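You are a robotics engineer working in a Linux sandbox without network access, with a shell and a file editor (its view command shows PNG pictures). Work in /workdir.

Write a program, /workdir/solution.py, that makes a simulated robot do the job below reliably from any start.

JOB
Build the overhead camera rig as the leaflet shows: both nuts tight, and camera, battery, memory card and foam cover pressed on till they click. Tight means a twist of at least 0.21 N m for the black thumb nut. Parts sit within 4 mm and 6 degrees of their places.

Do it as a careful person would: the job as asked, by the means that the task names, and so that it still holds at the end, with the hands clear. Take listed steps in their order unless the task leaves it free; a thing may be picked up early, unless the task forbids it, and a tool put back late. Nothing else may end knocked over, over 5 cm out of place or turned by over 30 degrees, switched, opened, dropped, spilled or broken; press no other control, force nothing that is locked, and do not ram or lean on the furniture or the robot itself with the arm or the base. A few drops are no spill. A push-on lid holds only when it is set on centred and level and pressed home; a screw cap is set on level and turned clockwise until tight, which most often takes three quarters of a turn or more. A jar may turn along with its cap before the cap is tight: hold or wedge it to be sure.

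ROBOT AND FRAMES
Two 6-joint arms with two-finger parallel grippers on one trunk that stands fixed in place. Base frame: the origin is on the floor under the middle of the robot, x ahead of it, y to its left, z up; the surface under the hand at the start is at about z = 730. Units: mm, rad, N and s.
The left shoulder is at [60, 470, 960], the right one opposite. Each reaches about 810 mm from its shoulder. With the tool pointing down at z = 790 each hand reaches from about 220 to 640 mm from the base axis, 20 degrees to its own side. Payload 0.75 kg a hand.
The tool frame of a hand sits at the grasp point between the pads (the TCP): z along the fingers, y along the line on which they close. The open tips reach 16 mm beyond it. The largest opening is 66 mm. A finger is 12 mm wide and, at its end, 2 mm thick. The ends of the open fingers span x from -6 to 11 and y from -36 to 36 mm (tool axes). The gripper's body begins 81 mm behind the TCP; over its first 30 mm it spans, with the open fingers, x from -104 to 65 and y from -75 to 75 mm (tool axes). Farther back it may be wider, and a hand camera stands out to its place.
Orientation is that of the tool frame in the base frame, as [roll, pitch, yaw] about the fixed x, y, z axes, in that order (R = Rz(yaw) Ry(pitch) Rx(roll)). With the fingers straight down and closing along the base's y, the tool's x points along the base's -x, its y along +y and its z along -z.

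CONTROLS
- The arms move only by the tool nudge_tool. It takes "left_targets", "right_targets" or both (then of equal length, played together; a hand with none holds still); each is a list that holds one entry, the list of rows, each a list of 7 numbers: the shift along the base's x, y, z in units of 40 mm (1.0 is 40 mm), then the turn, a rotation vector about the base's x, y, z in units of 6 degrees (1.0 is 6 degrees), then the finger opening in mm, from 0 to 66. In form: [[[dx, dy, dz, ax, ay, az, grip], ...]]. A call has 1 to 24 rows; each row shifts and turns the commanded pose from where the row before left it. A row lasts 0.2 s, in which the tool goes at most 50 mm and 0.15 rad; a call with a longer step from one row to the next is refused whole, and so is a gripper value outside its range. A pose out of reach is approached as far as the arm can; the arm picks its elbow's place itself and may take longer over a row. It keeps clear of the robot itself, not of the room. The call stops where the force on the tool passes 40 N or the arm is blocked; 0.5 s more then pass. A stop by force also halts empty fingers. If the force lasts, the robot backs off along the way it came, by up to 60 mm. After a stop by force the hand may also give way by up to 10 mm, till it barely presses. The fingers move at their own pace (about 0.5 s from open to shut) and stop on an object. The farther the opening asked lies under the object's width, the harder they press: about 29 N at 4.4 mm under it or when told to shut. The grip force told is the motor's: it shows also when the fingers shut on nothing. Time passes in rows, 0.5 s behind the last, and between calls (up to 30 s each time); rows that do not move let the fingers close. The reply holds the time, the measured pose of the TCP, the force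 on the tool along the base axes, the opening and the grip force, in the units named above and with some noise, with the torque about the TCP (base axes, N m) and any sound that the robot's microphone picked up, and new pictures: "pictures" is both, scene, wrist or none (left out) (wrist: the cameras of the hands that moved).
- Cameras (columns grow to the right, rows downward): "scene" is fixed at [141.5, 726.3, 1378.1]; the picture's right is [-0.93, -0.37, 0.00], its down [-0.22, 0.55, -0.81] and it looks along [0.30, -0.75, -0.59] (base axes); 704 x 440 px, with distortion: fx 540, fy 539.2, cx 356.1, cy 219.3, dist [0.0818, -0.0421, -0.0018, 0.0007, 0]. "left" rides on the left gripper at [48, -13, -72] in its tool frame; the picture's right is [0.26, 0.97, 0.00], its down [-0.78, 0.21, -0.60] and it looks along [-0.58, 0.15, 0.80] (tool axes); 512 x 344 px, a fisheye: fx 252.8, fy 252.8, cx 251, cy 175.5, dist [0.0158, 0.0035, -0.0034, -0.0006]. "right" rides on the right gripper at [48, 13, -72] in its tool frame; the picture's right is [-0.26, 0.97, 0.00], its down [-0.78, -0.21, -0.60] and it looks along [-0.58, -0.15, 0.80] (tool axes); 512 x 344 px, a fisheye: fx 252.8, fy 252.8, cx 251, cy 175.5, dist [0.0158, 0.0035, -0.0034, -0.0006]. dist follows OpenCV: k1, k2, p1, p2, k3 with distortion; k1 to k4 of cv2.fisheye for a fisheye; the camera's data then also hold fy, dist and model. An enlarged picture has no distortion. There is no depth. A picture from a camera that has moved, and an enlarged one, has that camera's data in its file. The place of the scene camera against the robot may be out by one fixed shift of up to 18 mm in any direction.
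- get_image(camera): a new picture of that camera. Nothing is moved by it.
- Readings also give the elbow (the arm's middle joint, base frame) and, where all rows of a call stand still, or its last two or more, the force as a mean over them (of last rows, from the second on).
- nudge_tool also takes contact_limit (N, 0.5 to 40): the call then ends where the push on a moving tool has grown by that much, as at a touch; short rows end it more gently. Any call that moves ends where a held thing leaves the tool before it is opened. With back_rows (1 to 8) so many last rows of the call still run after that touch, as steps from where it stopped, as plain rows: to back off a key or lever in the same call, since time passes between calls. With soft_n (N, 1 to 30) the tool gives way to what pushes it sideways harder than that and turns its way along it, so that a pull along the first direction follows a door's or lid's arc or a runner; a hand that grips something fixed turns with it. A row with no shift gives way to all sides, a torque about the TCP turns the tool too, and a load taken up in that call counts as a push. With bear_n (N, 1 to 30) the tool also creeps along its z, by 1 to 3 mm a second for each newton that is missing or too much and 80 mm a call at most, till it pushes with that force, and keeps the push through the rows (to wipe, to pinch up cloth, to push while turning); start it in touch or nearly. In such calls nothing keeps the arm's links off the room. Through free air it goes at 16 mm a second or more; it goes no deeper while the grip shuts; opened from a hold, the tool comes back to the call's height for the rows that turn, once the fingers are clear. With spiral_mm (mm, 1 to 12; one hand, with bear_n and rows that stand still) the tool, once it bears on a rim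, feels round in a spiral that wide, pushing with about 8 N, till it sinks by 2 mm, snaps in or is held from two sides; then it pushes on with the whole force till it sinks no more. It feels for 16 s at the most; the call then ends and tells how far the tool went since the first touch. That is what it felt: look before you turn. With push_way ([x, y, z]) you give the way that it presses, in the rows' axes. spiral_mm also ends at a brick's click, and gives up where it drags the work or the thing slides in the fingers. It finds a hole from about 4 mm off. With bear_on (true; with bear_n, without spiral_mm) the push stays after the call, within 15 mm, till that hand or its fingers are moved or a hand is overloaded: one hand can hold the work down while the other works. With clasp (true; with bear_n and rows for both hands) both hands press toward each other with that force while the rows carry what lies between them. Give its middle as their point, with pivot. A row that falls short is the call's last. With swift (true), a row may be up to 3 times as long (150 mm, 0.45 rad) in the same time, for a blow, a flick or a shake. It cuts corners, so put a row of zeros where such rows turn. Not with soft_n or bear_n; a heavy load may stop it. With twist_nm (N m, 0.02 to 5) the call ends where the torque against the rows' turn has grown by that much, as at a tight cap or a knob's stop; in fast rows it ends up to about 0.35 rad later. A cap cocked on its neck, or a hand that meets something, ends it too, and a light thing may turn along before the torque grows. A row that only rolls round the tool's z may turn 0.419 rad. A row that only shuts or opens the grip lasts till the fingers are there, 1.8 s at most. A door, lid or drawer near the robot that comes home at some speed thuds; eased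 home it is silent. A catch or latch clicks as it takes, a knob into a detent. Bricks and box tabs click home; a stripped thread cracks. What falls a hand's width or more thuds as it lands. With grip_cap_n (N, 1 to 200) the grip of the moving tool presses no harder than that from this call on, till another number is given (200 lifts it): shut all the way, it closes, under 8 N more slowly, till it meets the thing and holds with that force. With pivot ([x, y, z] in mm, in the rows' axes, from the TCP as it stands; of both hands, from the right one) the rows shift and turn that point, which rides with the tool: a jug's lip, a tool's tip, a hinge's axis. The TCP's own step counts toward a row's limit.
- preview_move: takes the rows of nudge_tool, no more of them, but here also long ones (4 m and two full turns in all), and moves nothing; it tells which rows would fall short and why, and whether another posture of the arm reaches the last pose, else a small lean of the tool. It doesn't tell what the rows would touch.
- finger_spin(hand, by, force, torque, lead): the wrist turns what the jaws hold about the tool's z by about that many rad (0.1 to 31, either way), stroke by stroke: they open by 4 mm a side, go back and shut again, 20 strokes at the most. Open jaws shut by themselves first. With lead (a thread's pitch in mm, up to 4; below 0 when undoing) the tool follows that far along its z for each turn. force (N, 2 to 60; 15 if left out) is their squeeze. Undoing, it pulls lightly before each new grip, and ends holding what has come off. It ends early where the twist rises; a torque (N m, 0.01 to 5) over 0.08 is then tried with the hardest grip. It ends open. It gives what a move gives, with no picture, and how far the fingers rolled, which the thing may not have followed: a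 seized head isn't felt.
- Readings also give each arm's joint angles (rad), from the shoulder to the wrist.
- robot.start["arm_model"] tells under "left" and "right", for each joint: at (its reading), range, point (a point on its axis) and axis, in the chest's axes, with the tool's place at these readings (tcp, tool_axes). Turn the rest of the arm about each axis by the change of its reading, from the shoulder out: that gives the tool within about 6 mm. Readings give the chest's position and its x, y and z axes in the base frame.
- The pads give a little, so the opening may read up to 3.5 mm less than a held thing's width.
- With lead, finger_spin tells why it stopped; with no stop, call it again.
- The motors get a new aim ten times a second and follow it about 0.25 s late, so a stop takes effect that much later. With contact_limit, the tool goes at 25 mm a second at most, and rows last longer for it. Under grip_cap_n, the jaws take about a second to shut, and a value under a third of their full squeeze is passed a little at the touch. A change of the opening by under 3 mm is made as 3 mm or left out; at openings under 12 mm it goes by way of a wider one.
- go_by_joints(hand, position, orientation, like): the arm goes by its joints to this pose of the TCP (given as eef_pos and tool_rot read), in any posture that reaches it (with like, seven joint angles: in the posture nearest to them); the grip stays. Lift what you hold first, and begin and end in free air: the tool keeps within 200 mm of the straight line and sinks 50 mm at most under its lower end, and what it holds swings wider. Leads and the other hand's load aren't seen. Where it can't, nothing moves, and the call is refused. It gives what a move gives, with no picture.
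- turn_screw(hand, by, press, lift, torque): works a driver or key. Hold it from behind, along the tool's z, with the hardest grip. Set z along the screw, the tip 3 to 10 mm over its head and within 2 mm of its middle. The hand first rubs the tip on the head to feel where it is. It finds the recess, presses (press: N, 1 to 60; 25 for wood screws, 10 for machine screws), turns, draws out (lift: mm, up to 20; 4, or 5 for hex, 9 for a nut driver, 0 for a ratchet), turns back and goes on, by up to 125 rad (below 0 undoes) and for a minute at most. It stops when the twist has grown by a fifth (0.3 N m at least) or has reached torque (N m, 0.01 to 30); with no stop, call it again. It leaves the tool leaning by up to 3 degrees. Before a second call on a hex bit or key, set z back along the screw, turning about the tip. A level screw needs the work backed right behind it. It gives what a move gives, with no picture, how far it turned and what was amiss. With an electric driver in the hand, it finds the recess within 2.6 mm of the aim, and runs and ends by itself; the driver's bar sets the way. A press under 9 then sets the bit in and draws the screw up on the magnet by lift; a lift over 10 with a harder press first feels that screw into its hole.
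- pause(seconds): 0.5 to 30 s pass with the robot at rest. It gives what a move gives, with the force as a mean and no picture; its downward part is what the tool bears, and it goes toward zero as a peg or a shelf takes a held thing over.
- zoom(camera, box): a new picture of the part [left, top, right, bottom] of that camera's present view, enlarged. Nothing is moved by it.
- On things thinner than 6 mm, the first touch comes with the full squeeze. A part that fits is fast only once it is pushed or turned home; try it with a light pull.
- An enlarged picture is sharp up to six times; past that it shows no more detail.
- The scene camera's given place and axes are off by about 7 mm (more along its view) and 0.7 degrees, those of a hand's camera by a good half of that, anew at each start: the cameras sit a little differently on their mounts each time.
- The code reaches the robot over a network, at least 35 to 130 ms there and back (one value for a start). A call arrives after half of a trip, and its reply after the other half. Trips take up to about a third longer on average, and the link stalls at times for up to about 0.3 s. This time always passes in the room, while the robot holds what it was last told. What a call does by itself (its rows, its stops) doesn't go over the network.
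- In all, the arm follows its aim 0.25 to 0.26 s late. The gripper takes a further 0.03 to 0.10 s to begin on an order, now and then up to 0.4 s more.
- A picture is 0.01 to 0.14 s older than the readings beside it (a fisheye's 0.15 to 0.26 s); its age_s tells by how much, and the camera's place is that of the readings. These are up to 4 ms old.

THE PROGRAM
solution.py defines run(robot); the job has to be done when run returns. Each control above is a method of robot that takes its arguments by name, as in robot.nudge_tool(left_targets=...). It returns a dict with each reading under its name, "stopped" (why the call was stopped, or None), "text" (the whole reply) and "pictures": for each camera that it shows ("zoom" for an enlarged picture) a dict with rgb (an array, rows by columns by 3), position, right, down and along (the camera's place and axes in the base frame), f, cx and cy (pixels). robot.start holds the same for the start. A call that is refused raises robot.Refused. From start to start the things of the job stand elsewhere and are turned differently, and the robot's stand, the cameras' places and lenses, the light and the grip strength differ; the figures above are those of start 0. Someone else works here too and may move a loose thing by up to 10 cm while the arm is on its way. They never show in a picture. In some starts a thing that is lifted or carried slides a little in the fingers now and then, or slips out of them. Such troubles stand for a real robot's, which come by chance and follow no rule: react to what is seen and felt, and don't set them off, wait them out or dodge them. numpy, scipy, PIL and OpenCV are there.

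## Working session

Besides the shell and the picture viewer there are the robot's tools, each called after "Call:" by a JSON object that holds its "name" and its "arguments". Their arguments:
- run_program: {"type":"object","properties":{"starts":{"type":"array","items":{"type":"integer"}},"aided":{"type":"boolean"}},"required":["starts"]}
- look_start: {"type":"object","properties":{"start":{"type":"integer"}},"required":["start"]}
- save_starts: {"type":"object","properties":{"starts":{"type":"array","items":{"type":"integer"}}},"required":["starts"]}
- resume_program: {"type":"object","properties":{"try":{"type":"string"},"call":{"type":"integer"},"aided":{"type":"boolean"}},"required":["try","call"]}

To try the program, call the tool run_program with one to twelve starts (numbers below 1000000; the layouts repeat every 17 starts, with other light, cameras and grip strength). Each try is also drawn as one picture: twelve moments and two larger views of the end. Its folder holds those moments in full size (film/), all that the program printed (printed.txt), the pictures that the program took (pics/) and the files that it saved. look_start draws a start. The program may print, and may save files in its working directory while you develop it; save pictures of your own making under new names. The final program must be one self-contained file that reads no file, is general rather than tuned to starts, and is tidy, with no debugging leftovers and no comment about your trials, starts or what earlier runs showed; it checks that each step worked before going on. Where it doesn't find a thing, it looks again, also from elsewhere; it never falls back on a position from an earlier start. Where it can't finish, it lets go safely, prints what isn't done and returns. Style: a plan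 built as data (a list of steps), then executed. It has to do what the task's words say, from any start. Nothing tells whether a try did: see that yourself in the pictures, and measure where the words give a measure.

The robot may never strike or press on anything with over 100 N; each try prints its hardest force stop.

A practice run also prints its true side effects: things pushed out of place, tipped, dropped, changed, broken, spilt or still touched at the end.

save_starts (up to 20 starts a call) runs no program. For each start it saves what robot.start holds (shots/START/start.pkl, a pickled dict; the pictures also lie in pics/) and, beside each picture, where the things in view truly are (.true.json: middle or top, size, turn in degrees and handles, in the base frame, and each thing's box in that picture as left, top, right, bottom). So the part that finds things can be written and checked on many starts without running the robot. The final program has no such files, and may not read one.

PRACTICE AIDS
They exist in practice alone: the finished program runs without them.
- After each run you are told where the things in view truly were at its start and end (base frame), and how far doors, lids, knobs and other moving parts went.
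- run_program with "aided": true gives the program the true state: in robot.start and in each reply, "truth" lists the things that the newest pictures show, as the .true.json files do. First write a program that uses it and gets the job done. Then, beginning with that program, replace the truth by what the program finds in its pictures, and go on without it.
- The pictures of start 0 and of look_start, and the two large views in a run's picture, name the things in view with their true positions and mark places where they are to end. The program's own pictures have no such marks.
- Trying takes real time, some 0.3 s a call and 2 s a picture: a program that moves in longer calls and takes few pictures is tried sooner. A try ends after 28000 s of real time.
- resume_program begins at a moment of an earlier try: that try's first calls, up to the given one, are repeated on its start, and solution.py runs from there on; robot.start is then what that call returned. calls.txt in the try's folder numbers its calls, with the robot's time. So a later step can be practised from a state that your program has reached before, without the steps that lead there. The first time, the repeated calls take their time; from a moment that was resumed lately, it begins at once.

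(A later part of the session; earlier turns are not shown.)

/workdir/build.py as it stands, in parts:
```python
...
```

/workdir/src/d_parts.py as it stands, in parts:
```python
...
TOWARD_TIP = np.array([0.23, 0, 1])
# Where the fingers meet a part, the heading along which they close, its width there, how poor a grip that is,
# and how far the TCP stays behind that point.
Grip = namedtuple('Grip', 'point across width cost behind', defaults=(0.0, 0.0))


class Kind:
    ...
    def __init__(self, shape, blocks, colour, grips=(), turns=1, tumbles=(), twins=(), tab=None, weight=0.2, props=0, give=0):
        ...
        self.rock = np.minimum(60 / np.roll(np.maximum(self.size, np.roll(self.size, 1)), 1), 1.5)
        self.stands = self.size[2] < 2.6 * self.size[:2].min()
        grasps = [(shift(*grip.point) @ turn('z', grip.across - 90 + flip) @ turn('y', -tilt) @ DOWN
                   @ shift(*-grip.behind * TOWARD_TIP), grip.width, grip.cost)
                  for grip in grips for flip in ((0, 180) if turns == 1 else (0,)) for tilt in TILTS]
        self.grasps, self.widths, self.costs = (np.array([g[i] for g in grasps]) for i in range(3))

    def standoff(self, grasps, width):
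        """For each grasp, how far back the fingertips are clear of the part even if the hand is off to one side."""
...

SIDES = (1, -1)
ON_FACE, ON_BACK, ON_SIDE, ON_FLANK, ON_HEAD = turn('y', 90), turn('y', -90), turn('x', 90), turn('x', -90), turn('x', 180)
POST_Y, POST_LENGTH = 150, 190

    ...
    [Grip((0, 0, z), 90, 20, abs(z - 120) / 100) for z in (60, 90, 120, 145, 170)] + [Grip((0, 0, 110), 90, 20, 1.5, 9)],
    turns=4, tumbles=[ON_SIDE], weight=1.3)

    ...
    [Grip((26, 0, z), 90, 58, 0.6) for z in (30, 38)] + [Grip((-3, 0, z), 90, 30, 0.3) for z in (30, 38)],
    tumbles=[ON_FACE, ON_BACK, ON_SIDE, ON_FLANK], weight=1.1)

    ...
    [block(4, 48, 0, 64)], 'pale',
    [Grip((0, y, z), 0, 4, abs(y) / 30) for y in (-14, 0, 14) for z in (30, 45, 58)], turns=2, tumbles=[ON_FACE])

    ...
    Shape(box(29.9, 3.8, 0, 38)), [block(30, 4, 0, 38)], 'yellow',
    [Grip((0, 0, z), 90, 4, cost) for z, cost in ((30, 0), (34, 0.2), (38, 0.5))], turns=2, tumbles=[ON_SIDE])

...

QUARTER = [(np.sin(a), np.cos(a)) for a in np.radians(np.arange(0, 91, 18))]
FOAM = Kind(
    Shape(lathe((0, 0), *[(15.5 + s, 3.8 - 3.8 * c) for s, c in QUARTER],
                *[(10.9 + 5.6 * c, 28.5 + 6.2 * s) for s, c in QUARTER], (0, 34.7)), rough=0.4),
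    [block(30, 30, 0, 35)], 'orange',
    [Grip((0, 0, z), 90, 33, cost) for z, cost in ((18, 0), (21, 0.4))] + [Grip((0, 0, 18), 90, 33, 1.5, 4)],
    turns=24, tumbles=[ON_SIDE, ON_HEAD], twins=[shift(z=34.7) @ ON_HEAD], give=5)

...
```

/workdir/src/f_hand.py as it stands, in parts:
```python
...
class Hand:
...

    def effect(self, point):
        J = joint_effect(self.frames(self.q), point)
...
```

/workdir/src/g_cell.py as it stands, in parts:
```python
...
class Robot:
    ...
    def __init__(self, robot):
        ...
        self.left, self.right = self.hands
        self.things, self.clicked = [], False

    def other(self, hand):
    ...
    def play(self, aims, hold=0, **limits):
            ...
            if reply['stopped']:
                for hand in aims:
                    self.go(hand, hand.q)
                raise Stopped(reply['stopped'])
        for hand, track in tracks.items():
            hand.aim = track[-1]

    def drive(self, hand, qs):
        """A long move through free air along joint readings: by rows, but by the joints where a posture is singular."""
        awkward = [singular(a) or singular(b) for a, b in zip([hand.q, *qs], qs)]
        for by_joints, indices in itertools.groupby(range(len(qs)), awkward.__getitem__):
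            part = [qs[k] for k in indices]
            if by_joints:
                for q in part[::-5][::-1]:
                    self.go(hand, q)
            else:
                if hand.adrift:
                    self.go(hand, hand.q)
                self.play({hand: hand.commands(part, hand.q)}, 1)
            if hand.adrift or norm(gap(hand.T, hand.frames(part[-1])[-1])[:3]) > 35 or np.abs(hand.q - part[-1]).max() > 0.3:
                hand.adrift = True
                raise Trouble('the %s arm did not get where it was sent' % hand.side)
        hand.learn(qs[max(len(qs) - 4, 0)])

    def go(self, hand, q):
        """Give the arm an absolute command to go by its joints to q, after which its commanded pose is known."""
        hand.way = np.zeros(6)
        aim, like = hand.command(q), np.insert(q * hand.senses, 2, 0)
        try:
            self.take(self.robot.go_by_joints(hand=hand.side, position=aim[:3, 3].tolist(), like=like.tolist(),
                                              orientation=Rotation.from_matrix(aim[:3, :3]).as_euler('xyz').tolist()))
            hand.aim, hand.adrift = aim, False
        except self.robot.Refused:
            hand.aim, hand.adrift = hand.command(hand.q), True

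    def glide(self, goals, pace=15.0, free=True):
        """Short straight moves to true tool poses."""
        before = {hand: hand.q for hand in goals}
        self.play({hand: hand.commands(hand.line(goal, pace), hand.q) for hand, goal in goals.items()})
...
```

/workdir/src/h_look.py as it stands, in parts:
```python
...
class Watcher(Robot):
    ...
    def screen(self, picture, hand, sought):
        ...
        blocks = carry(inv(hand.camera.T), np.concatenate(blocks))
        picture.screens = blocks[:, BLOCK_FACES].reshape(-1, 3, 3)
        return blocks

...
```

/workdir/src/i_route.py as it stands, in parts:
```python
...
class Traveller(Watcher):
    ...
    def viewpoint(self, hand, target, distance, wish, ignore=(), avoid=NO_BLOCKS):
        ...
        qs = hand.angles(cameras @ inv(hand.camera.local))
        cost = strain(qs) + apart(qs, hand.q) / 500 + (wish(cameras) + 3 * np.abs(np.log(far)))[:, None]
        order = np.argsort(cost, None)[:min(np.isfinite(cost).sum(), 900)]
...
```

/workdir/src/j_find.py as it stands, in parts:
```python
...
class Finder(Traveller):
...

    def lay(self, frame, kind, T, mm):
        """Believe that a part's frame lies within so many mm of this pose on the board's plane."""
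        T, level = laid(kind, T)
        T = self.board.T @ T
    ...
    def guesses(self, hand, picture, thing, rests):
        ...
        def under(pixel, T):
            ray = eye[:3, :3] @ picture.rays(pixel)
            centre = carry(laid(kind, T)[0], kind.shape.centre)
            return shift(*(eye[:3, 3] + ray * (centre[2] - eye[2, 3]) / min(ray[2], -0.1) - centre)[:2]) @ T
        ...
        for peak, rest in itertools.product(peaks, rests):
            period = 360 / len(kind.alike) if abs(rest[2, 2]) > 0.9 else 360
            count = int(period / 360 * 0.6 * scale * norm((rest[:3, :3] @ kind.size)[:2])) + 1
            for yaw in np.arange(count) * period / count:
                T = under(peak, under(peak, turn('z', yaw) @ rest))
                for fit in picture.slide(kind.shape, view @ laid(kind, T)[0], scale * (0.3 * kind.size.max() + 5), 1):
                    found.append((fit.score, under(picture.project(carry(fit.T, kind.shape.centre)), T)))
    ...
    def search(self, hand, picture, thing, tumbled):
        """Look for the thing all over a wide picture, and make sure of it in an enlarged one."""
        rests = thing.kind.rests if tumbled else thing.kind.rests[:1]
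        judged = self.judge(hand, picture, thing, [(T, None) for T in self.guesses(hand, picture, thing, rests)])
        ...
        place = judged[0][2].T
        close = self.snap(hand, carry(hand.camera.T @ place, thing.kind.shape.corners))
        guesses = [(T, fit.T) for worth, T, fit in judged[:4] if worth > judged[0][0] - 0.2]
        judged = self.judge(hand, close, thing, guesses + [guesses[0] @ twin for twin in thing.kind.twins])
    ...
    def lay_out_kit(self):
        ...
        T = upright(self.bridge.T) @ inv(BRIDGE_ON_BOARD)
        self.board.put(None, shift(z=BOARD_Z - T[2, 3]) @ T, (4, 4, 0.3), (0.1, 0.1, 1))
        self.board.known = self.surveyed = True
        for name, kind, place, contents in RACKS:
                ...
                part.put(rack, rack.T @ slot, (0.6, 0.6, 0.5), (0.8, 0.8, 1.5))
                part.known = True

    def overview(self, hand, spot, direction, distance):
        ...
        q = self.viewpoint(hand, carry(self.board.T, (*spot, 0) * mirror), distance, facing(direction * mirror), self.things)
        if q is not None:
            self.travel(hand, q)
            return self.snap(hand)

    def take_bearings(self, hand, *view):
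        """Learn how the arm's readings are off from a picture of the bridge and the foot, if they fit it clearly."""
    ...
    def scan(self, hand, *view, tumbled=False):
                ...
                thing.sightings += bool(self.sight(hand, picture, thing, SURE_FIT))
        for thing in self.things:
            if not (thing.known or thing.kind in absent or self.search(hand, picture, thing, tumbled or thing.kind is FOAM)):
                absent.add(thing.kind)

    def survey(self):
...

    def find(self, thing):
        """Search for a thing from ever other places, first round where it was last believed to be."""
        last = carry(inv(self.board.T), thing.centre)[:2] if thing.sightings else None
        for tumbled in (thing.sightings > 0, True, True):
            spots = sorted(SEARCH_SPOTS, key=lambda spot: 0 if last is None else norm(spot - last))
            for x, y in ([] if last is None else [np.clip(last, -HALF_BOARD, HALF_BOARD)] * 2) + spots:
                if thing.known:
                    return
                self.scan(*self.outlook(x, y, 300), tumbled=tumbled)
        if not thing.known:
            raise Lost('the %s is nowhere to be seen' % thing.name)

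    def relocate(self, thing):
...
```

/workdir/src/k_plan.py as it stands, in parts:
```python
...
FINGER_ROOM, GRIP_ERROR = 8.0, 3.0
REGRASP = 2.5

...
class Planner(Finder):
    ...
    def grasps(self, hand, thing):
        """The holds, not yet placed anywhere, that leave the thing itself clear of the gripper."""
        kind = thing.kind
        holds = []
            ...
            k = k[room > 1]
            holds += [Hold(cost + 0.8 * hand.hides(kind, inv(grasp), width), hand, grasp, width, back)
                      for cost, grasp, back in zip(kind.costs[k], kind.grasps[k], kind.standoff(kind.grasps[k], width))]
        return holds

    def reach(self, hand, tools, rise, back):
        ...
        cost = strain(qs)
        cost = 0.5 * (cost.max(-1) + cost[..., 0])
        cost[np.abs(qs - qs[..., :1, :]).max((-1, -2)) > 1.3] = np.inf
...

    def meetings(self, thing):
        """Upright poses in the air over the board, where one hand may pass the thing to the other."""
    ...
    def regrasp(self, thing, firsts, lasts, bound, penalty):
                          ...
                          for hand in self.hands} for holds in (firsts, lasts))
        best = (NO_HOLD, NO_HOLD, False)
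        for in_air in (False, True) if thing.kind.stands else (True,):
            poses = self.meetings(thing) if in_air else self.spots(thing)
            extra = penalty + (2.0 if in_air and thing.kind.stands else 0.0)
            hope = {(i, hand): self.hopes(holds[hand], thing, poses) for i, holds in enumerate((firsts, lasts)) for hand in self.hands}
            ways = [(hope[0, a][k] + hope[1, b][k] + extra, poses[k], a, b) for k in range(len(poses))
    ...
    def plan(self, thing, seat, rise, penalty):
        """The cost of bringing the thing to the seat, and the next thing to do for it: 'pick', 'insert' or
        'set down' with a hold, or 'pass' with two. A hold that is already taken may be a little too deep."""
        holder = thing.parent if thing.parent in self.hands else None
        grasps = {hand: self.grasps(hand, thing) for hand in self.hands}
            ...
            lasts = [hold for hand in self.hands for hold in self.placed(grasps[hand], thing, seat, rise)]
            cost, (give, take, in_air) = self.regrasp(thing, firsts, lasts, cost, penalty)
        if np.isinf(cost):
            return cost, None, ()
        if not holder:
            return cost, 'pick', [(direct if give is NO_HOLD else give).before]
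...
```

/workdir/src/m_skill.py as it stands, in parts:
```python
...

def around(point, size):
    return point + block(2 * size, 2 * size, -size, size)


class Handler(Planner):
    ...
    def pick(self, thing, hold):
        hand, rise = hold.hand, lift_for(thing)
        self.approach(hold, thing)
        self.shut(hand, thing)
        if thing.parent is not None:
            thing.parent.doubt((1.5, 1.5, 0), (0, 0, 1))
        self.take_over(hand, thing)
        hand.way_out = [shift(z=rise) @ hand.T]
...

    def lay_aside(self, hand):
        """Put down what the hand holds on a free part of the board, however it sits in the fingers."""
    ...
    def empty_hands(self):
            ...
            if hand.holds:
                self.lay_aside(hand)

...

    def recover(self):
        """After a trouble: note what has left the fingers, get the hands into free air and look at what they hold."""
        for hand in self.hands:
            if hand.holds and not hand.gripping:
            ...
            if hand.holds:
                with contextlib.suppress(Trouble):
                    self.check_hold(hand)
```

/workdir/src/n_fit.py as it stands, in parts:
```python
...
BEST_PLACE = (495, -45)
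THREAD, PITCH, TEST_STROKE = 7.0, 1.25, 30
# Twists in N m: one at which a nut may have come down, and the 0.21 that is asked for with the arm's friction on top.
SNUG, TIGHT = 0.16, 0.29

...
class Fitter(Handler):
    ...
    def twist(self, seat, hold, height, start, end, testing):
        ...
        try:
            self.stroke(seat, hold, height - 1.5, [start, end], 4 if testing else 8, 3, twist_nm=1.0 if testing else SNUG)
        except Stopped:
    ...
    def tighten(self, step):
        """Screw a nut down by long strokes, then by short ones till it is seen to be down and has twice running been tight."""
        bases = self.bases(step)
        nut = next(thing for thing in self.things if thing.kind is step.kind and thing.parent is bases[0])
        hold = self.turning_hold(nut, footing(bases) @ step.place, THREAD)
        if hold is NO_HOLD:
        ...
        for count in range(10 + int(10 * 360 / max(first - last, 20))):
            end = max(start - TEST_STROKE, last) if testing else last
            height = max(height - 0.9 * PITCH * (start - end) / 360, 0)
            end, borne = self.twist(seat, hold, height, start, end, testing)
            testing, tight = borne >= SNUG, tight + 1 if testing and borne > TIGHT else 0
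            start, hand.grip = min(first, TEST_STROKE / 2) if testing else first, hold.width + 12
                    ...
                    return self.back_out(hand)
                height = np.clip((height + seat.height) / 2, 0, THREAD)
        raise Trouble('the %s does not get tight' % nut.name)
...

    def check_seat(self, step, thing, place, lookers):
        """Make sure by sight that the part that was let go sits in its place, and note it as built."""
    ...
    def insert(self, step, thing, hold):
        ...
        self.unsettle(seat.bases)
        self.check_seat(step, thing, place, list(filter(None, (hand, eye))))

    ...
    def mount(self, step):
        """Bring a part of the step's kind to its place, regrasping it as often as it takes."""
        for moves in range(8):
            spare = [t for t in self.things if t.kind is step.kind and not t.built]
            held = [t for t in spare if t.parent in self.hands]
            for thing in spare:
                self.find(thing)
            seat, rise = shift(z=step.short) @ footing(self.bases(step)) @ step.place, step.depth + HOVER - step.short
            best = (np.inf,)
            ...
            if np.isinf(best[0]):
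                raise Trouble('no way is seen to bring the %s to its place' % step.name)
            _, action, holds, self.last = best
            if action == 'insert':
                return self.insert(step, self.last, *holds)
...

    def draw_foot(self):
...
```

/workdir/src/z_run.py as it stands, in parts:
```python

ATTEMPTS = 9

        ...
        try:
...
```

```bash
cd /workdir && cp -r src src_046 && cat > x/ed2.py <<'E'
exec(open('x/ed1.py').read())
# parts
P='src/d_parts.py'
sub(P,'''# Where the fingers meet a part, the heading along which they close, its width there, how poor a grip that is,
# and how far the TCP stays behind that point.
Grip = namedtuple('Grip', 'point across width cost behind', defaults=(0.0, 0.0))
''','''# Where the fingers meet a part, the heading along which they close, its width there, how poor a grip that is,
# how far the TCP stays behind that point, and the angles from its upright axis at which the hand may come.
Grip = namedtuple('Grip', 'point across width cost behind tilts', defaults=(0.0, 0.0, TILTS))
''')
sub(P,"for flip in ((0, 180) if turns == 1 else (0,)) for tilt in TILTS]","for flip in ((0, 180) if turns == 1 else (0,)) for tilt in grip.tilts]")
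sub(P,'''        self.stands = self.size[2] < 2.6 * self.size[:2].min()
''','''        self.stands = self.size[2] < 2.6 * self.size[:2].min()
        self.steady = self.rests[not self.stands:]
''')
sub(P,'''    def standoff(self''','''    def headings(self, rest, step):
        """A rest turned about the vertical in steps of about so many degrees, as far as the turns differ."""
        period = 360 / len(self.alike) if abs(rest[2, 2]) > 0.9 else 360
        return turn('z', np.linspace(0, period, int(np.ceil(period / step)), endpoint=False)) @ rest

    def standoff(self''')
sub(P,'''SIDES = (1, -1)
''','''def by_edges(z, across, width):
    """Grips with the very fingertips on the edges of a thin part that lies flat."""
    return [Grip((0, 0, z), across, width, 4 + lean / 10, 15.3 + lean / 10, np.unique([s * 90 + t * lean for s in SIDES for t in SIDES]))
            for lean in (0, 7.5, 15)]


SIDES = (1, -1)
''')
sub(P,"turns=4, tumbles=[ON_SIDE], weight=1.3)","turns=4, tumbles=[ON_SIDE], twins=[shift(z=POST_LENGTH) @ ON_HEAD], weight=1.3)")
sub(P,"    tumbles=[ON_FACE, ON_BACK, ON_SIDE, ON_FLANK], weight=1.1)","    tumbles=[ON_FACE, ON_BACK, ON_SIDE, ON_FLANK, ON_HEAD], weight=1.1)")
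sub(P,"for z in (30, 45, 58)], turns=2, tumbles=[ON_FACE])","for z in (30, 45, 58)] + by_edges(20, 90, 48),\n    turns=2, tumbles=[ON_FACE])")
sub(P,"((30, 0), (34, 0.2), (38, 0.5))], turns=2, tumbles=[ON_SIDE])","((30, 0), (34, 0.2), (38, 0.5))] + by_edges(10, 0, 30),\n    turns=2, tumbles=[ON_SIDE])")
s=open(P).read(); a=s.index('QUARTER ='); b=s.index("    [Grip((0, 0, z), 90, 33")
open(P,'w').write(s[:a]+'''FOAM = Kind(
    Shape(lathe((0, 28), (11, 28), (11, 0), (15, 0), (16.5, 3.1), (16.5, 28), (13, 35.1), (10.5, 36.4), (0, 37)), rough=0.4),
    [block(30, 30, 0, 36)], 'orange',
'''+s[b:])
sub(P,"twins=[shift(z=34.7) @ ON_HEAD]","twins=[shift(z=36) @ ON_HEAD]")
# hand
sub('src/f_hand.py','''    def effect(self, point):''','''    def unease(self, q):
        """A cost for postures in which the tool truly lies so far from where it is read that the arm may count as blocked."""
        return (norm((self.frames(q)[-1] - joint_frames(self.shoulder, q)[-1])[..., :3, 3], -1) / 52) ** 12

    def effect(self, point):''')
# cell
C='src/g_cell.py'
sub(C,'''                for hand in aims:
                    self.go(hand, hand.q)
''','''                for hand in aims:
                    hand.adrift = True
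                    self.go(hand, hand.q)
''')
method(C,'drive','''
    def drive(self, hand, qs):
        """A long move through free air along joint readings: by rows, but by the joints where a posture is singular."""
        awkward = [singular(a) or singular(b) for a, b in zip([hand.q, *qs], qs)]
        for by_joints, indices in itertools.groupby(range(len(qs)), awkward.__getitem__):
            stretch = [qs[k] for k in indices]
            for part in np.array_split(stretch, (len(stretch) + 4) // 5 if by_joints else 1):
                if not (by_joints and self.go(hand, part[-1])):
                    if hand.adrift:
                        self.go(hand, hand.q)
                    self.play({hand: hand.commands(part, hand.q)}, 1)
                if norm(gap(hand.T, hand.frames(part[-1])[-1])[:3]) > 35 or np.abs(hand.q - part[-1]).max() > 0.3:
                    hand.adrift = True
                    raise Trouble('the %s arm did not get where it was sent' % hand.side)
        hand.learn(qs[max(len(qs) - 4, 0)])
''')
method(C,'go','''
    def go(self, hand, q):
        """Give the arm an absolute command to go by its joints to q, so that its commanded pose is known; False if refused."""
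        hand.way = np.zeros(6)
        aim, like = hand.command(q), np.insert(q * hand.senses, 2, 0)
        try:
            self.take(self.robot.go_by_joints(hand=hand.side, position=aim[:3, 3].tolist(), like=like.tolist(),
                                              orientation=Rotation.from_matrix(aim[:3, :3]).as_euler('xyz').tolist()))
        except self.robot.Refused:
            hand.aim = hand.command(hand.q) if hand.adrift else hand.aim
            return False
        hand.aim, hand.adrift = aim, False
        return True
''')
sub(C,"        self.things, self.clicked = [], False\n","        self.things, self.clicked, self.setbacks = [], False, 0\n")
# route
sub('src/i_route.py',"cost = strain(qs) + apart(qs, hand.q) / 500 +","cost = strain(qs) + hand.unease(qs) + apart(qs, hand.q) / 500 +")
# look
sub('src/h_look.py','''        picture.screens = blocks[:, BLOCK_FACES].reshape(-1, 3, 3)
        return blocks''','''        picture.screens = blocks[:, BLOCK_FACES].reshape(-1, 3, 3)
        return blocks''')
# find
F='src/j_find.py'
method(F,'laid','''
def let_down(kind, T, half, drop):
    """A pose on the plane of a slab's top let down on the slab, beside it or across its edge; and whether it is level."""
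    centre, corners = carry(T, kind.shape.centre)[:2], carry(T, kind.blocks).reshape(-1, 3)
    i = np.argmax(np.abs(centre) - half)
    outward = np.eye(3)[i] * np.sign(centre[i])
    beyond = corners[corners[:, 2] < corners[:, 2].min() + 2] @ outward - half[i]
    over = abs(centre[i]) - half[i]
    if over < 0:
        return T, over < -8
    if beyond.min() > 0:
        return shift(z=-drop) @ T, beyond.min() > 4
    edge = pose(outward * half[i])
    tip = rotation(np.cross((0, 0, 1), outward) * np.arcsin(drop / max(beyond.max(), 30)))
    return edge @ pose(R=tip) @ inv(edge) @ T, False
''')
sub(F,'''    def lay(self, frame''','''    def laid(self, kind, T):
        """A pose on the board's plane let down on the foot's plate, the board or the table; and whether it is level."""
        if self.foot.built and kind is not FOOT:
            plate = upright(inv(self.board.T) @ self.foot.T)
            on_plate, level = let_down(kind, inv(plate) @ T, FOOT.size[:2] / 2, PLATE)
            if carry(on_plate, kind.shape.centre)[2] > carry(T, kind.shape.centre)[2] - PLATE + 1.5:
                return shift(z=PLATE) @ plate @ on_plate, level
        return let_down(kind, T, HALF_BOARD, BOARD_Z - TABLE_Z)

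    def lay(self, frame''')
s=open(F).read(); s=s.replace('= laid(kind, T)','= self.laid(kind, T)').replace('(laid(kind, T)','(self.laid(kind, T)').replace('@ laid(kind, T)','@ self.laid(kind, T)'); open(F,'w').write(s)
sub(P,"POST_Y, POST_LENGTH = 150, 190","POST_Y, POST_LENGTH, PLATE = 150, 190, 10")
sub(F,'''            period = 360 / len(kind.alike) if abs(rest[2, 2]) > 0.9 else 360
            count = int(period / 360 * 0.6 * scale * norm((rest[:3, :3] @ kind.size)[:2])) + 1
            for yaw in np.arange(count) * period / count:
                T = under(peak, under(peak, turn('z', yaw) @ rest))
''','''            for T in kind.headings(rest, 600 / scale / norm((rest[:3, :3] @ kind.size)[:2])):
                T = under(peak, under(peak, T))
''')
sub(F,"rests = thing.kind.rests if tumbled else thing.kind.rests[:1]","rests = thing.kind.steady if tumbled else thing.kind.steady[:1]")
sub(F,'''        close = self.snap(hand, carry(hand.camera.T @ place, thing.kind.shape.corners))
''','''        close = self.snap(hand, np.concatenate([carry(hand.camera.T @ place @ twin, thing.kind.shape.corners)
                                                for twin in (SAME, *thing.kind.twins)]))
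''')
sub(F,'''        self.board.put(None, shift(z=BOARD_Z - T[2, 3]) @ T, (4, 4, 0.3), (0.1, 0.1, 1))
''','''        self.board.put(None, shift(z=BOARD_Z - T[2, 3]) @ T, (40, 40, 0.3), (0.1, 0.1, 10))
        self.belief.update(self.board, self.bridge, inv(BRIDGE_ON_BOARD), np.diag([4, 4, 4, 1e5, 1e5, 1e5]), 0, 0)
''')
sub(F,'''        if q is not None:
            self.travel(hand, q)
            return self.snap(hand)
''','''        if q is not None:
            hand.grip = hand.grip if hand.holds else WIDEST
            self.travel(hand, q)
            return self.snap(hand)
''')
sub(F,'''        for thing in self.things:
            self.find(thing)
''','''        for thing in self.things:
            if not self.find(thing):
                raise Trouble('the %s is nowhere to be seen' % thing.name)
''')
method(F,'find','''
    def find(self, thing):
        """Search for a thing from ever other places, first round where it was last believed to be; True once it is known."""
        spots = list(SEARCH_SPOTS)
        if thing.sightings:
            last = np.clip(carry(inv(self.board.T), thing.centre)[:2], -HALF_BOARD, HALF_BOARD)
            spots = sorted(spots + [last, last], key=lambda spot: norm(spot - last))
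        for x, y in spots:
            if not thing.known:
                self.scan(*self.outlook(x, y, 300), tumbled=thing.sightings + self.setbacks > 0)
        return thing.known
''')
sub(F,'''                part.known = True
''','''                part.known, part.sightings = True, 1
''')
# plan
K='src/k_plan.py'
sub(K,'''            holds += [Hold(cost + 0.8 * hand.hides(kind, inv(grasp), width), hand, grasp, width, back)
                      for cost, grasp, back in zip(kind.costs[k], kind.grasps[k], kind.standoff(kind.grasps[k], width))]
''','''            costs = kind.costs[k] + self.chance.uniform(0, 0.5 * max(self.setbacks - 1, 0), len(k))
            holds += [Hold(cost + 0.8 * hand.hides(kind, inv(grasp), width), hand, grasp, width, back)
                      for cost, grasp, back in zip(costs, kind.grasps[k], kind.standoff(kind.grasps[k], width))]
''')
sub(K,'''"""The holds, not yet placed anywhere, that leave the thing itself clear of the gripper."""''','''"""The holds, not yet placed anywhere, that leave the thing itself clear of the gripper.
        After setbacks their costs are shaken, so that other ones get a turn."""''')
sub(K,"cost = 0.5 * (cost.max(-1) + cost[..., 0])","cost = 0.5 * (cost.max(-1) + cost[..., 0]) + hand.unease(qs[..., 0, :])")
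method(K,'spots','''
    def spots(self, thing, rests):
        """Poses of the thing, in the given rests, on free parts of the board and of the foot's plate."""
        radius = max(norm((rest[:3, :3] @ thing.kind.size)[:2]) for rest in rests) / 2
        on_board = [self.board.T @ shift(x, y) for x in np.arange(-165 + radius, 150, 24) for y in np.arange(-324, 325, 36)]
        on_foot = [self.foot.T @ shift(x, y, PLATE) for x in (radius - 54, 0) for y in (-70, -35, 0, 35, 70)]
        places = np.array(on_board + on_foot)
        pad = np.array([block(2 * radius + 10, 2 * radius + 10, 3, 60)])
        places = places[clearance(spread_blocks(places, pad), self.obstacles([thing])) > 0]
        return (places[:, None] @ np.concatenate([thing.kind.headings(rest, 30) for rest in rests])).reshape(-1, 4, 4)
''')
method(K,'meetings','''
    def meetings(self, thing, rests):
        """Poses in the air over the board, turned like the given rests, where one hand may pass the thing to the other."""
        x = self.board.T[0, 3]
        places = np.array([shift(x + dx, y, z) for dx in (-110, -50) for y in (-70, 0, 70) for z in (820, 900, 1000)])
        poses = (places[:, None] @ np.concatenate([thing.kind.headings(rest, 22.5) for rest in rests])).reshape(-1, 4, 4)
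        return poses[clearance(spread_blocks(poses, thing.kind.blocks), self.obstacles([thing])) > 25]
''')
sub(K,'''        best = (NO_HOLD, NO_HOLD, False)
        for in_air in (False, True) if thing.kind.stands else (True,):
            poses = self.meetings(thing) if in_air else self.spots(thing)
            extra = penalty + (2.0 if in_air and thing.kind.stands else 0.0)
''','''        kind, best = thing.kind, (NO_HOLD, NO_HOLD, False)
        options = [(False, kind.rests[:1], 0), (True, kind.rests[:1], 2)] if kind.stands else [(True, kind.rests[:1], 0)]
        for in_air, rests, extra in options + [(True, kind.rests[1:], 6)] * (len(kind.rests) > 1):
            extra += penalty
            if extra + cheapest(sum(firsts.values(), [])).cost + cheapest(sum(lasts.values(), [])).cost > bound:
                continue
            poses = self.meetings(thing, rests) if in_air else self.spots(thing, rests)
''')
sub(K,'''        if np.isinf(cost):
            return cost, None, ()
''','''        if np.isinf(cost):
            return (SHUFFLE, 'lay aside', [holder]) if holder else (SHUFFLE + cheapest(firsts).cost, 'pick', [cheapest(firsts)])
''')
sub(K,'''        'set down' with a hold, or 'pass' with two. A hold that is already taken may be a little too deep."""''','''        'set down' with a hold, or 'pass' with two. A hold that is already taken may be a little too deep.
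        Where no way is seen, the thing is to be picked anyhow and laid aside, to be tried from there."""''')
sub(K,"REGRASP = 2.5","REGRASP, SHUFFLE = 2.5, 99")
# skills
M='src/m_skill.py'
sub(M,'''        self.approach(hold, thing)
        self.shut(hand, thing)
        if thing.parent is not None:''','''        self.approach(hold, thing)
        if np.ptp(thing.blocks[..., 2]) < FLAT:
            self.glide({hand: shift(z=-3) @ hold.T[:0].sum() @ hand.T}, 3, free=False)
        self.shut(hand, thing)
        if thing.parent is not None:'''.replace(' @ hold.T[:0].sum()',''))
sub(M,'''

def around(point''','''# A thing that lies lower than this, in mm, is taken with the fingertips resting on what it lies on.
FLAT = 8


def around(point''')
method(M,'lay_aside','''
    def lay_aside(self, thing, hand):
        """Put down what the hand holds on a free part of the board, however it sits in the fingers, to be found afresh."""
        hold = hand.hold._replace(cost=0.0, grasp=inv(thing.local))
        ways = (turn('z', np.arange(0, 360, 30))[:, None] @ turn('y', np.arange(-90, 91, 7.5)) @ DOWN @ thing.local).reshape(-1, 4, 4)
        corners = spread_blocks(ways, thing.kind.blocks).reshape(len(ways), -1, 3)
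        ways = shift(*-corners.mean(1).T[:2], 2 - corners[..., 2].min(1)) @ ways
        rests = np.array(thing.kind.steady)[:, None] @ thing.kind.alike
        askew = 1 - (ways[:, 2, :3] @ rests[..., 2, :3].reshape(-1, 3).T).max(1)
        places = np.array([shift(x, y) for x in range(-120, 121, 40) for y in range(-320, 321, 40)])
        poses = (places[:, None] @ ways).reshape(-1, 4, 4)
        inside = (np.abs(spread_blocks(poses, thing.kind.blocks)[..., :2]) < HALF_BOARD - 30).all((1, 2, 3))
        poses, askew = self.board.T @ poses[inside], np.tile(askew, len(places))[inside]
        cost = strain(hand.angles(poses @ hold.grasp)).min(1) + 100 * askew + self.chance.random(len(poses))
        poses, cost = poses[np.argsort(cost)[:3000]], np.sort(cost)[:3000]
        room = clearance(spread_blocks(shift(z=FAR) @ poses, thing.kind.blocks), self.obstacles())
        room = np.minimum(room, clearance(spread_blocks(poses, thing.kind.blocks), self.obstacles([self.board])[1:]))
        for height, T in itertools.product((0, 6, 12), poses[np.argsort(cost + 30 / np.maximum(room - 5, 0.1))[:150]]):
            for there in self.placed([hold], thing, shift(z=height) @ T, 25):
                self.travel(hand, there.q[-3], there.q)
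                self.glide({hand: there.T @ hold.grasp}, 5, free=False)
                self.lose(thing)
                return self.release(hand)
        raise Trouble('there is no room to lay the %s aside' % thing.name)
'''.replace('''        room = clearance(spread_blocks(shift(z=FAR) @ poses, thing.kind.blocks), self.obstacles())
        room = np.minimum(room, clearance(spread_blocks(poses, thing.kind.blocks), self.obstacles([self.board])[1:]))
''','''        others = np.concatenate([t.blocks[t is self.board:] for t in self.things if t.known and t is not thing])
        room = clearance(spread_blocks(poses, thing.kind.blocks), others)
'''))
sub(M,"                self.lay_aside(hand)","                self.lay_aside(hand.holds, hand)")
sub(M,'''    def recover(self):
        """After a trouble: note what has left the fingers, get the hands into free air and look at what they hold."""
''','''    def recover(self, setbacks):
        """After a trouble: note what has left the fingers, get the hands into free air and look at what they hold.
        Every few setbacks they put it down, for a fresh grip."""
        self.setbacks = setbacks
''')
sub(M,'''                with contextlib.suppress(Trouble):
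                    self.check_hold(hand)
''','''                with contextlib.suppress(Trouble):
                    self.check_hold(hand)
        if setbacks % 4 == 0:
            self.empty_hands()
''')
sub('src/z_run.py','''            rig.recover()
            if attempt % 4 == 0 and attempt:
                rig.empty_hands()
''','''            rig.recover(attempt)
''')
sub('src/z_run.py','''"""Do one step. After a trouble try it again from a fresh look, and after several with a fresh grip too."""''','''"""Do one step, and after a trouble try it again from a fresh look."""''')
sub('src/z_run.py','ATTEMPTS = 9','ATTEMPTS = 12')
# fit
N='src/n_fit.py'
sub(N,"THREAD, PITCH, TEST_STROKE = 7.0, 1.25, 30","THREAD, PITCH, TEST_STROKE = 7.0, 1.25, 45")
sub(N,"SNUG, TIGHT = 0.16, 0.29","SNUG, TIGHT = 0.2, 0.29")
sub(N,"twist_nm=1.0 if testing else SNUG","twist_nm=1.0")
sub(N,'''"""Screw a nut down by long strokes, then by short ones till it is seen to be down and has twice running been tight."""''','''"""Screw a nut down by long strokes, then by short ones till it is seen to be down and has twice been tight.
        The strokes end at chance angles, since the twist that the fingers pass on varies with the nut's facets."""''')
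sub(N,'''            end = max(start - TEST_STROKE, last) if testing else last
''','''            end = max(start - TEST_STROKE, last) if testing else last
            end += self.chance.uniform(0, min((start - end) / 2.5, 20))
''')
sub(N,"testing, tight = borne >= SNUG, tight + 1 if testing and borne > TIGHT else 0","testing, tight = borne >= SNUG, tight + (borne > TIGHT)")
sub(N,"height = np.clip((height + seat.height) / 2, 0, THREAD)","height, tight = np.clip((height + seat.height) / 2, 0, THREAD), tight * (seat.height < 3)")
method(N,'check_seat','''
    def check_seat(self, step, thing, place, lookers=(), clicked=False):
        """Make sure by sight that a part that no hand holds sits in its place, and note it as built."""
        base = self.bases(step)[0]
        height = self.seen_height(thing, base, base.T @ place, lookers)
        for hand in () if clicked else self.hands:
            if (height is None or height > SEATED) and self.face(hand, thing):
                height = self.seen_height(thing, base, base.T @ place, [hand])
        if not clicked and height is None:
            self.lose(thing)
            raise Trouble('the %s does not show in its place' % step.name)
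        thing.known = True
        if not clicked and (height > SEATED or step.finish == 'click'):
            thing.lift = max(step.depth - height, 0) + HOVER
            raise Trouble('the %s sticks %.0f mm above its place' % (step.name, height))
        thing.put(base, base.T @ place, (0.8, 0.8, 0.4), thing.kind.rock)
        thing.name, thing.built, self.built[step.name] = step.name, True, thing
''')
sub(N,"list(filter(None, (hand, eye))))","list(filter(None, (hand, eye))), step.finish == 'click')")
sub(N,'''        for moves in range(8):
''','''        bases = self.bases(step)
        for moves in range(8):
''')
sub(N,'''            for thing in spare:
                self.find(thing)
            seat, rise = shift(z=step.short) @ footing(self.bases(step)) @ step.place,''','''            missing = [t for t in spare if not self.find(t)]
            if missing:
                return self.check_seat(step, missing[0], inv(bases[0].T) @ footing(bases) @ step.place)
            seat, rise = shift(z=step.short) @ footing(bases) @ step.place,''')
sub(N,'''                raise Trouble('no way is seen to bring the %s to its place' % step.name)
''','''                break
''')
sub(N,'''            {'pick': self.pick, 'pass': self.hand_over, 'set down': self.set_down}[action](self.last, *holds)
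''','''            skills = {'pick': self.pick, 'pass': self.hand_over, 'set down': self.set_down, 'lay aside': self.lay_aside}
            skills[action](self.last, *holds)
        raise Trouble('no way is seen to bring the %s to its place' % step.name)
''')
sub('x/hook.py',"before=lambda s, h: '  lay_aside %s' % h.holds.name","before=lambda s, t, h: '  lay_aside %s' % t.name")
sub('x/ideal.py',"def check_seat(s,st,t,p,l)","def check_seat(s,st,t,p,l=(),c=0)")
sub('x/st.py',"w.__class__=cls or Ideal;","w.__dict__.setdefault('setbacks',0); w.__class__=cls or Ideal;")
E
./py x/ed2.py && ./py build.py && sed -n '/def regrasp/,$p' src/k_plan.py | head -32; time ./py x/ideal.py 16 13
```

```text
    def regrasp(self, thing, firsts, lasts, bound, penalty):
        """The cheapest way, under the bound, from one of the first holds to one of the last:
        the hold that leaves the thing, the one that takes it again, and whether they meet in the air."""
        firsts, lasts = ({hand: sorted((h for h in holds if h.hand is hand), key=lambda hold: hold.cost)[:90]
                          for hand in self.hands} for holds in (firsts, lasts))
        kind, best = thing.kind, (NO_HOLD, NO_HOLD, False)
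        options = [(False, kind.rests[:1], 0), (True, kind.rests[:1], 2)] if kind.stands else [(True, kind.rests[:1], 0)]
        for in_air, rests, extra in options + [(True, kind.rests[1:], 6)] * (len(kind.rests) > 1):
            extra += penalty
            if extra + cheapest(sum(firsts.values(), [])).cost + cheapest(sum(lasts.values(), [])).cost > bound:
                continue
            poses = self.meetings(thing, rests) if in_air else self.spots(thing, rests)
            hope = {(i, hand): self.hopes(holds[hand], thing, poses) for i, holds in enumerate((firsts, lasts)) for hand in self.hands}
            ways = [(hope[0, a][k] + hope[1, b][k] + extra, poses[k], a, b) for k in range(len(poses))
                    for a in self.hands for b in self.hands if a is not b or not in_air]
            ways.sort(key=lambda way: way[0] + 0.6 * self.chance.random())
            fruitful = 0
            for least, T, a, b in ways[:40 if in_air else 250]:
                if least < bound - 0.1 and fruitful < 6:
                    takes = self.placed(lasts[b], thing, T, 25)
                    gives = self.placed(firsts[a], thing, T, 25) if takes else []
                    give, take = self.pairs(gives, takes) if in_air else (cheapest(gives), cheapest(takes))
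                    fruitful += give.cost + take.cost < 5
                    if give.cost + take.cost + extra < bound:
                        bound, best = give.cost + take.cost + extra, (give, take, in_air)
        return bound, best

    def plan(self, thing, seat, rise, penalty):
        """The cost of bringing the thing to the seat, and the next thing to do for it: 'pick', 'insert' or
        'set down' with a hold, or 'pass' with two. A hold that is already taken may be a little too deep.
        Where no way is seen, the thing is to be picked anyhow and laid aside, to be tried from there."""
        holder = thing.parent if thing.parent in self.hands else None
16 cpu 19s rows 1503 foot [564. -24.]->[525. -34.] | lp:l83 S2 c0.2 | rp:l38 S3 ~r98 S1 c0.2 | ls:l60 S3 c0.3 | rs:r60 S3 c0.3 | llp:l-8 _ l38 c0.3 | rlp:l0 _ S2 r45 c0.2 S2 | ld:l60 c0.5 S6 | rd:l45 S5 ~r68 S3 c0.4 S2 | b:r-30 S4 c0.4 | ln:r60 S3 c0.7 S4 | totln:l15 swing72/-60 | rn:r-15 c0.1 | totrn:r8 swing66/-90 | l:r68 S2 c0.5 S2 | c:r-8 _ r45 c0.4 S6 | mc:r68 S7 c0.4 S2 S5 | b:r68 S2 c0.3 S4 | m:r30 c0.1 S2 | fc:r-45 c0.1
13 cpu 19s rows 1386 foot [564. -63.]->[524. -63.] | lp:l75 S3 c0.2 S5 | rp:l-68 S3 ~r90 c0.2 | ls:l60 S9 c0.3 | rs:l-23 S2 _ r53 S4 c0.7 S3 | llp:l-8 S3 _ l53 c0.3 S3 | rlp:l8 _ r38 S4 c0.2 S2 | ld:l53 c0.6 S4 | rd:l38 ~r75 c0.3 S3 | b:r-23 S4 c0.3 | ln:r53 S3 c0.9 S7 | totln:l30 swing54/-60 | rn:r-8 c0.1 | totrn:r8 swing90/-90 | l:r-37 c0.5 | c:r-37 c0.2 | mc:r60 S2 c0.5 S3 | b:r68 S2 c0.3 S3 | m:r23 c0.1 S2 | fc:r-45 c0.1
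real	0m38.815s
user	0m36.876s
sys	0m1.692s
```

```bash
cd /workdir && cat > x/ed2.py <<'E'
exec(open('x/ed1.py').read())
K='src/k_plan.py'
sub(K,'''            cost, (give, take, in_air) = self.regrasp(thing, firsts, lasts, cost, penalty)
        if np.isinf(cost):
            return (SHUFFLE, 'lay aside', [holder]) if holder else (SHUFFLE + cheapest(firsts).cost, 'pick', [cheapest(firsts)])
''','''            if not firsts or not lasts:
                return np.inf, None, ()
            cost, (give, take, in_air) = self.regrasp(thing, firsts, lasts, cost, penalty)
        if np.isinf(cost):
            return (SHUFFLE, 'lay aside', [holder]) if holder else (SHUFFLE, 'pick', [cheapest(firsts)])
''')
E
./py x/ed2.py && ./py build.py && cat > x/t_dplan.py <<'E'
exec(open('x/st.py').read())
import copy
class Dp(Ideal):
    def lose(s,t):
        r=max((a@b for a in t.kind.steady for b in t.kind.alike),key=lambda r:r[2,:3]@t.T[2,:3])
        T=max(turn('z',np.arange(360))@r,key=lambda T:(T*t.T)[:3,:3].sum()); c=t.centre
        t.put(None,shift(c[0],c[1],742)@T,.5,.5); s.note('ASIDE')
    def recover(s,n):
        s.setbacks=n
        if n>2: raise Lost('x')
def clone(w):
    memo={id(k):k for k in G.values() if isinstance(k,Kind)}; memo.update({id(k.shape):k.shape for k in list(memo.values())})
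    return copy.deepcopy(w,memo)
rng=np.random.default_rng(int(sys.argv[1])); only=sys.argv[3:] 
w=ideal(int(sys.argv[1])); w.__class__=Dp; cur=[w]; G['print']=lambda *a: cur[0].note('['+' '.join(map(str,a[1:]))[:30]+']')
carry_out(w,w.draw_foot)
for st in PLAN:
    if st.finish!='screw' and st.kind is not BRIDGE and (not only or any(o in st.name for o in only)):
        for trial in range(int(sys.argv[2])):
            v=cur[0]=clone(w); v.notes=[]; sp=[t for t in v.things if t.kind is st.kind and not t.built]; t=sp[0]
            for u in sp[1:]: v.things.remove(u)
            i=rng.integers(len(t.kind.steady))
            while 1:
                T=shift(rng.uniform(-160,120),rng.uniform(-370,370))@turn('z',rng.uniform(0,360))@t.kind.steady[i]
                L,level=v.laid(t.kind,T); L=v.board.T@L
                if level and clearance(carry(shift(z=2)@L,t.kind.blocks)[None],v.obstacles([t]))[0]>1: break
            t.put(None,L,.5,.5); t0=time.process_time(); c=t.centre; f=carry(inv(v.foot.T),c)
            try: carry_out(v,v.mount,st)
            except Lost: v.note('LOST')
            print('%-16s rest%d at %s foot %s %.0fs:'%(st.name,i,c.round(),f[:2].round(),time.process_time()-t0),' '.join(n for n in v.notes if n[0]!='S'),flush=True)
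    cur[0]=w; carry_out(w,w.tighten if st.finish=="screw" else w.mount,st)
E
(timeout 560 ./py x/t_dplan.py 3 3 > x/o1.txt 2>&1 &) ; timeout 560 ./py x/t_dplan.py 8 3 > x/o2.txt 2>&1; sleep 5; cat x/o1.txt x/o2.txt | cut -c1-150
```

```text
Traceback (most recent call last):
  File "/workdir/x/t_dplan.py", line 30, in <module>
    print('%-16s rest%d at %s foot %s %.0fs:'%(st.name,i,c.round(),f[:2].round(),time.process_time()-t0),' '.join(n for n in v.notes if n[0]!='S'),flu
    ~~~~~^^^^^^^^^^^^^^^^^^^^^^^^^^^^^^^^^^^^^^^^^^^^^^^^^^^^^^^^^^^^^^^^^^^^^^^^^^^^^^^^^^^^^^^^^^^^^^^^^^^^^^^^^^^^^^^^^^^^^^^^^^^^^^^^^^^^^^^^^^^^^
TypeError: <lambda>() got an unexpected keyword argument 'flush'
Traceback (most recent call last):
  File "/workdir/x/t_dplan.py", line 30, in <module>
    print('%-16s rest%d at %s foot %s %.0fs:'%(st.name,i,c.round(),f[:2].round(),time.process_time()-t0),' '.join(n for n in v.notes if n[0]!='S'),flu
    ~~~~~^^^^^^^^^^^^^^^^^^^^^^^^^^^^^^^^^^^^^^^^^^^^^^^^^^^^^^^^^^^^^^^^^^^^^^^^^^^^^^^^^^^^^^^^^^^^^^^^^^^^^^^^^^^^^^^^^^^^^^^^^^^^^^^^^^^^^^^^^^^^^
TypeError: <lambda>() got an unexpected keyword argument 'flush'
```

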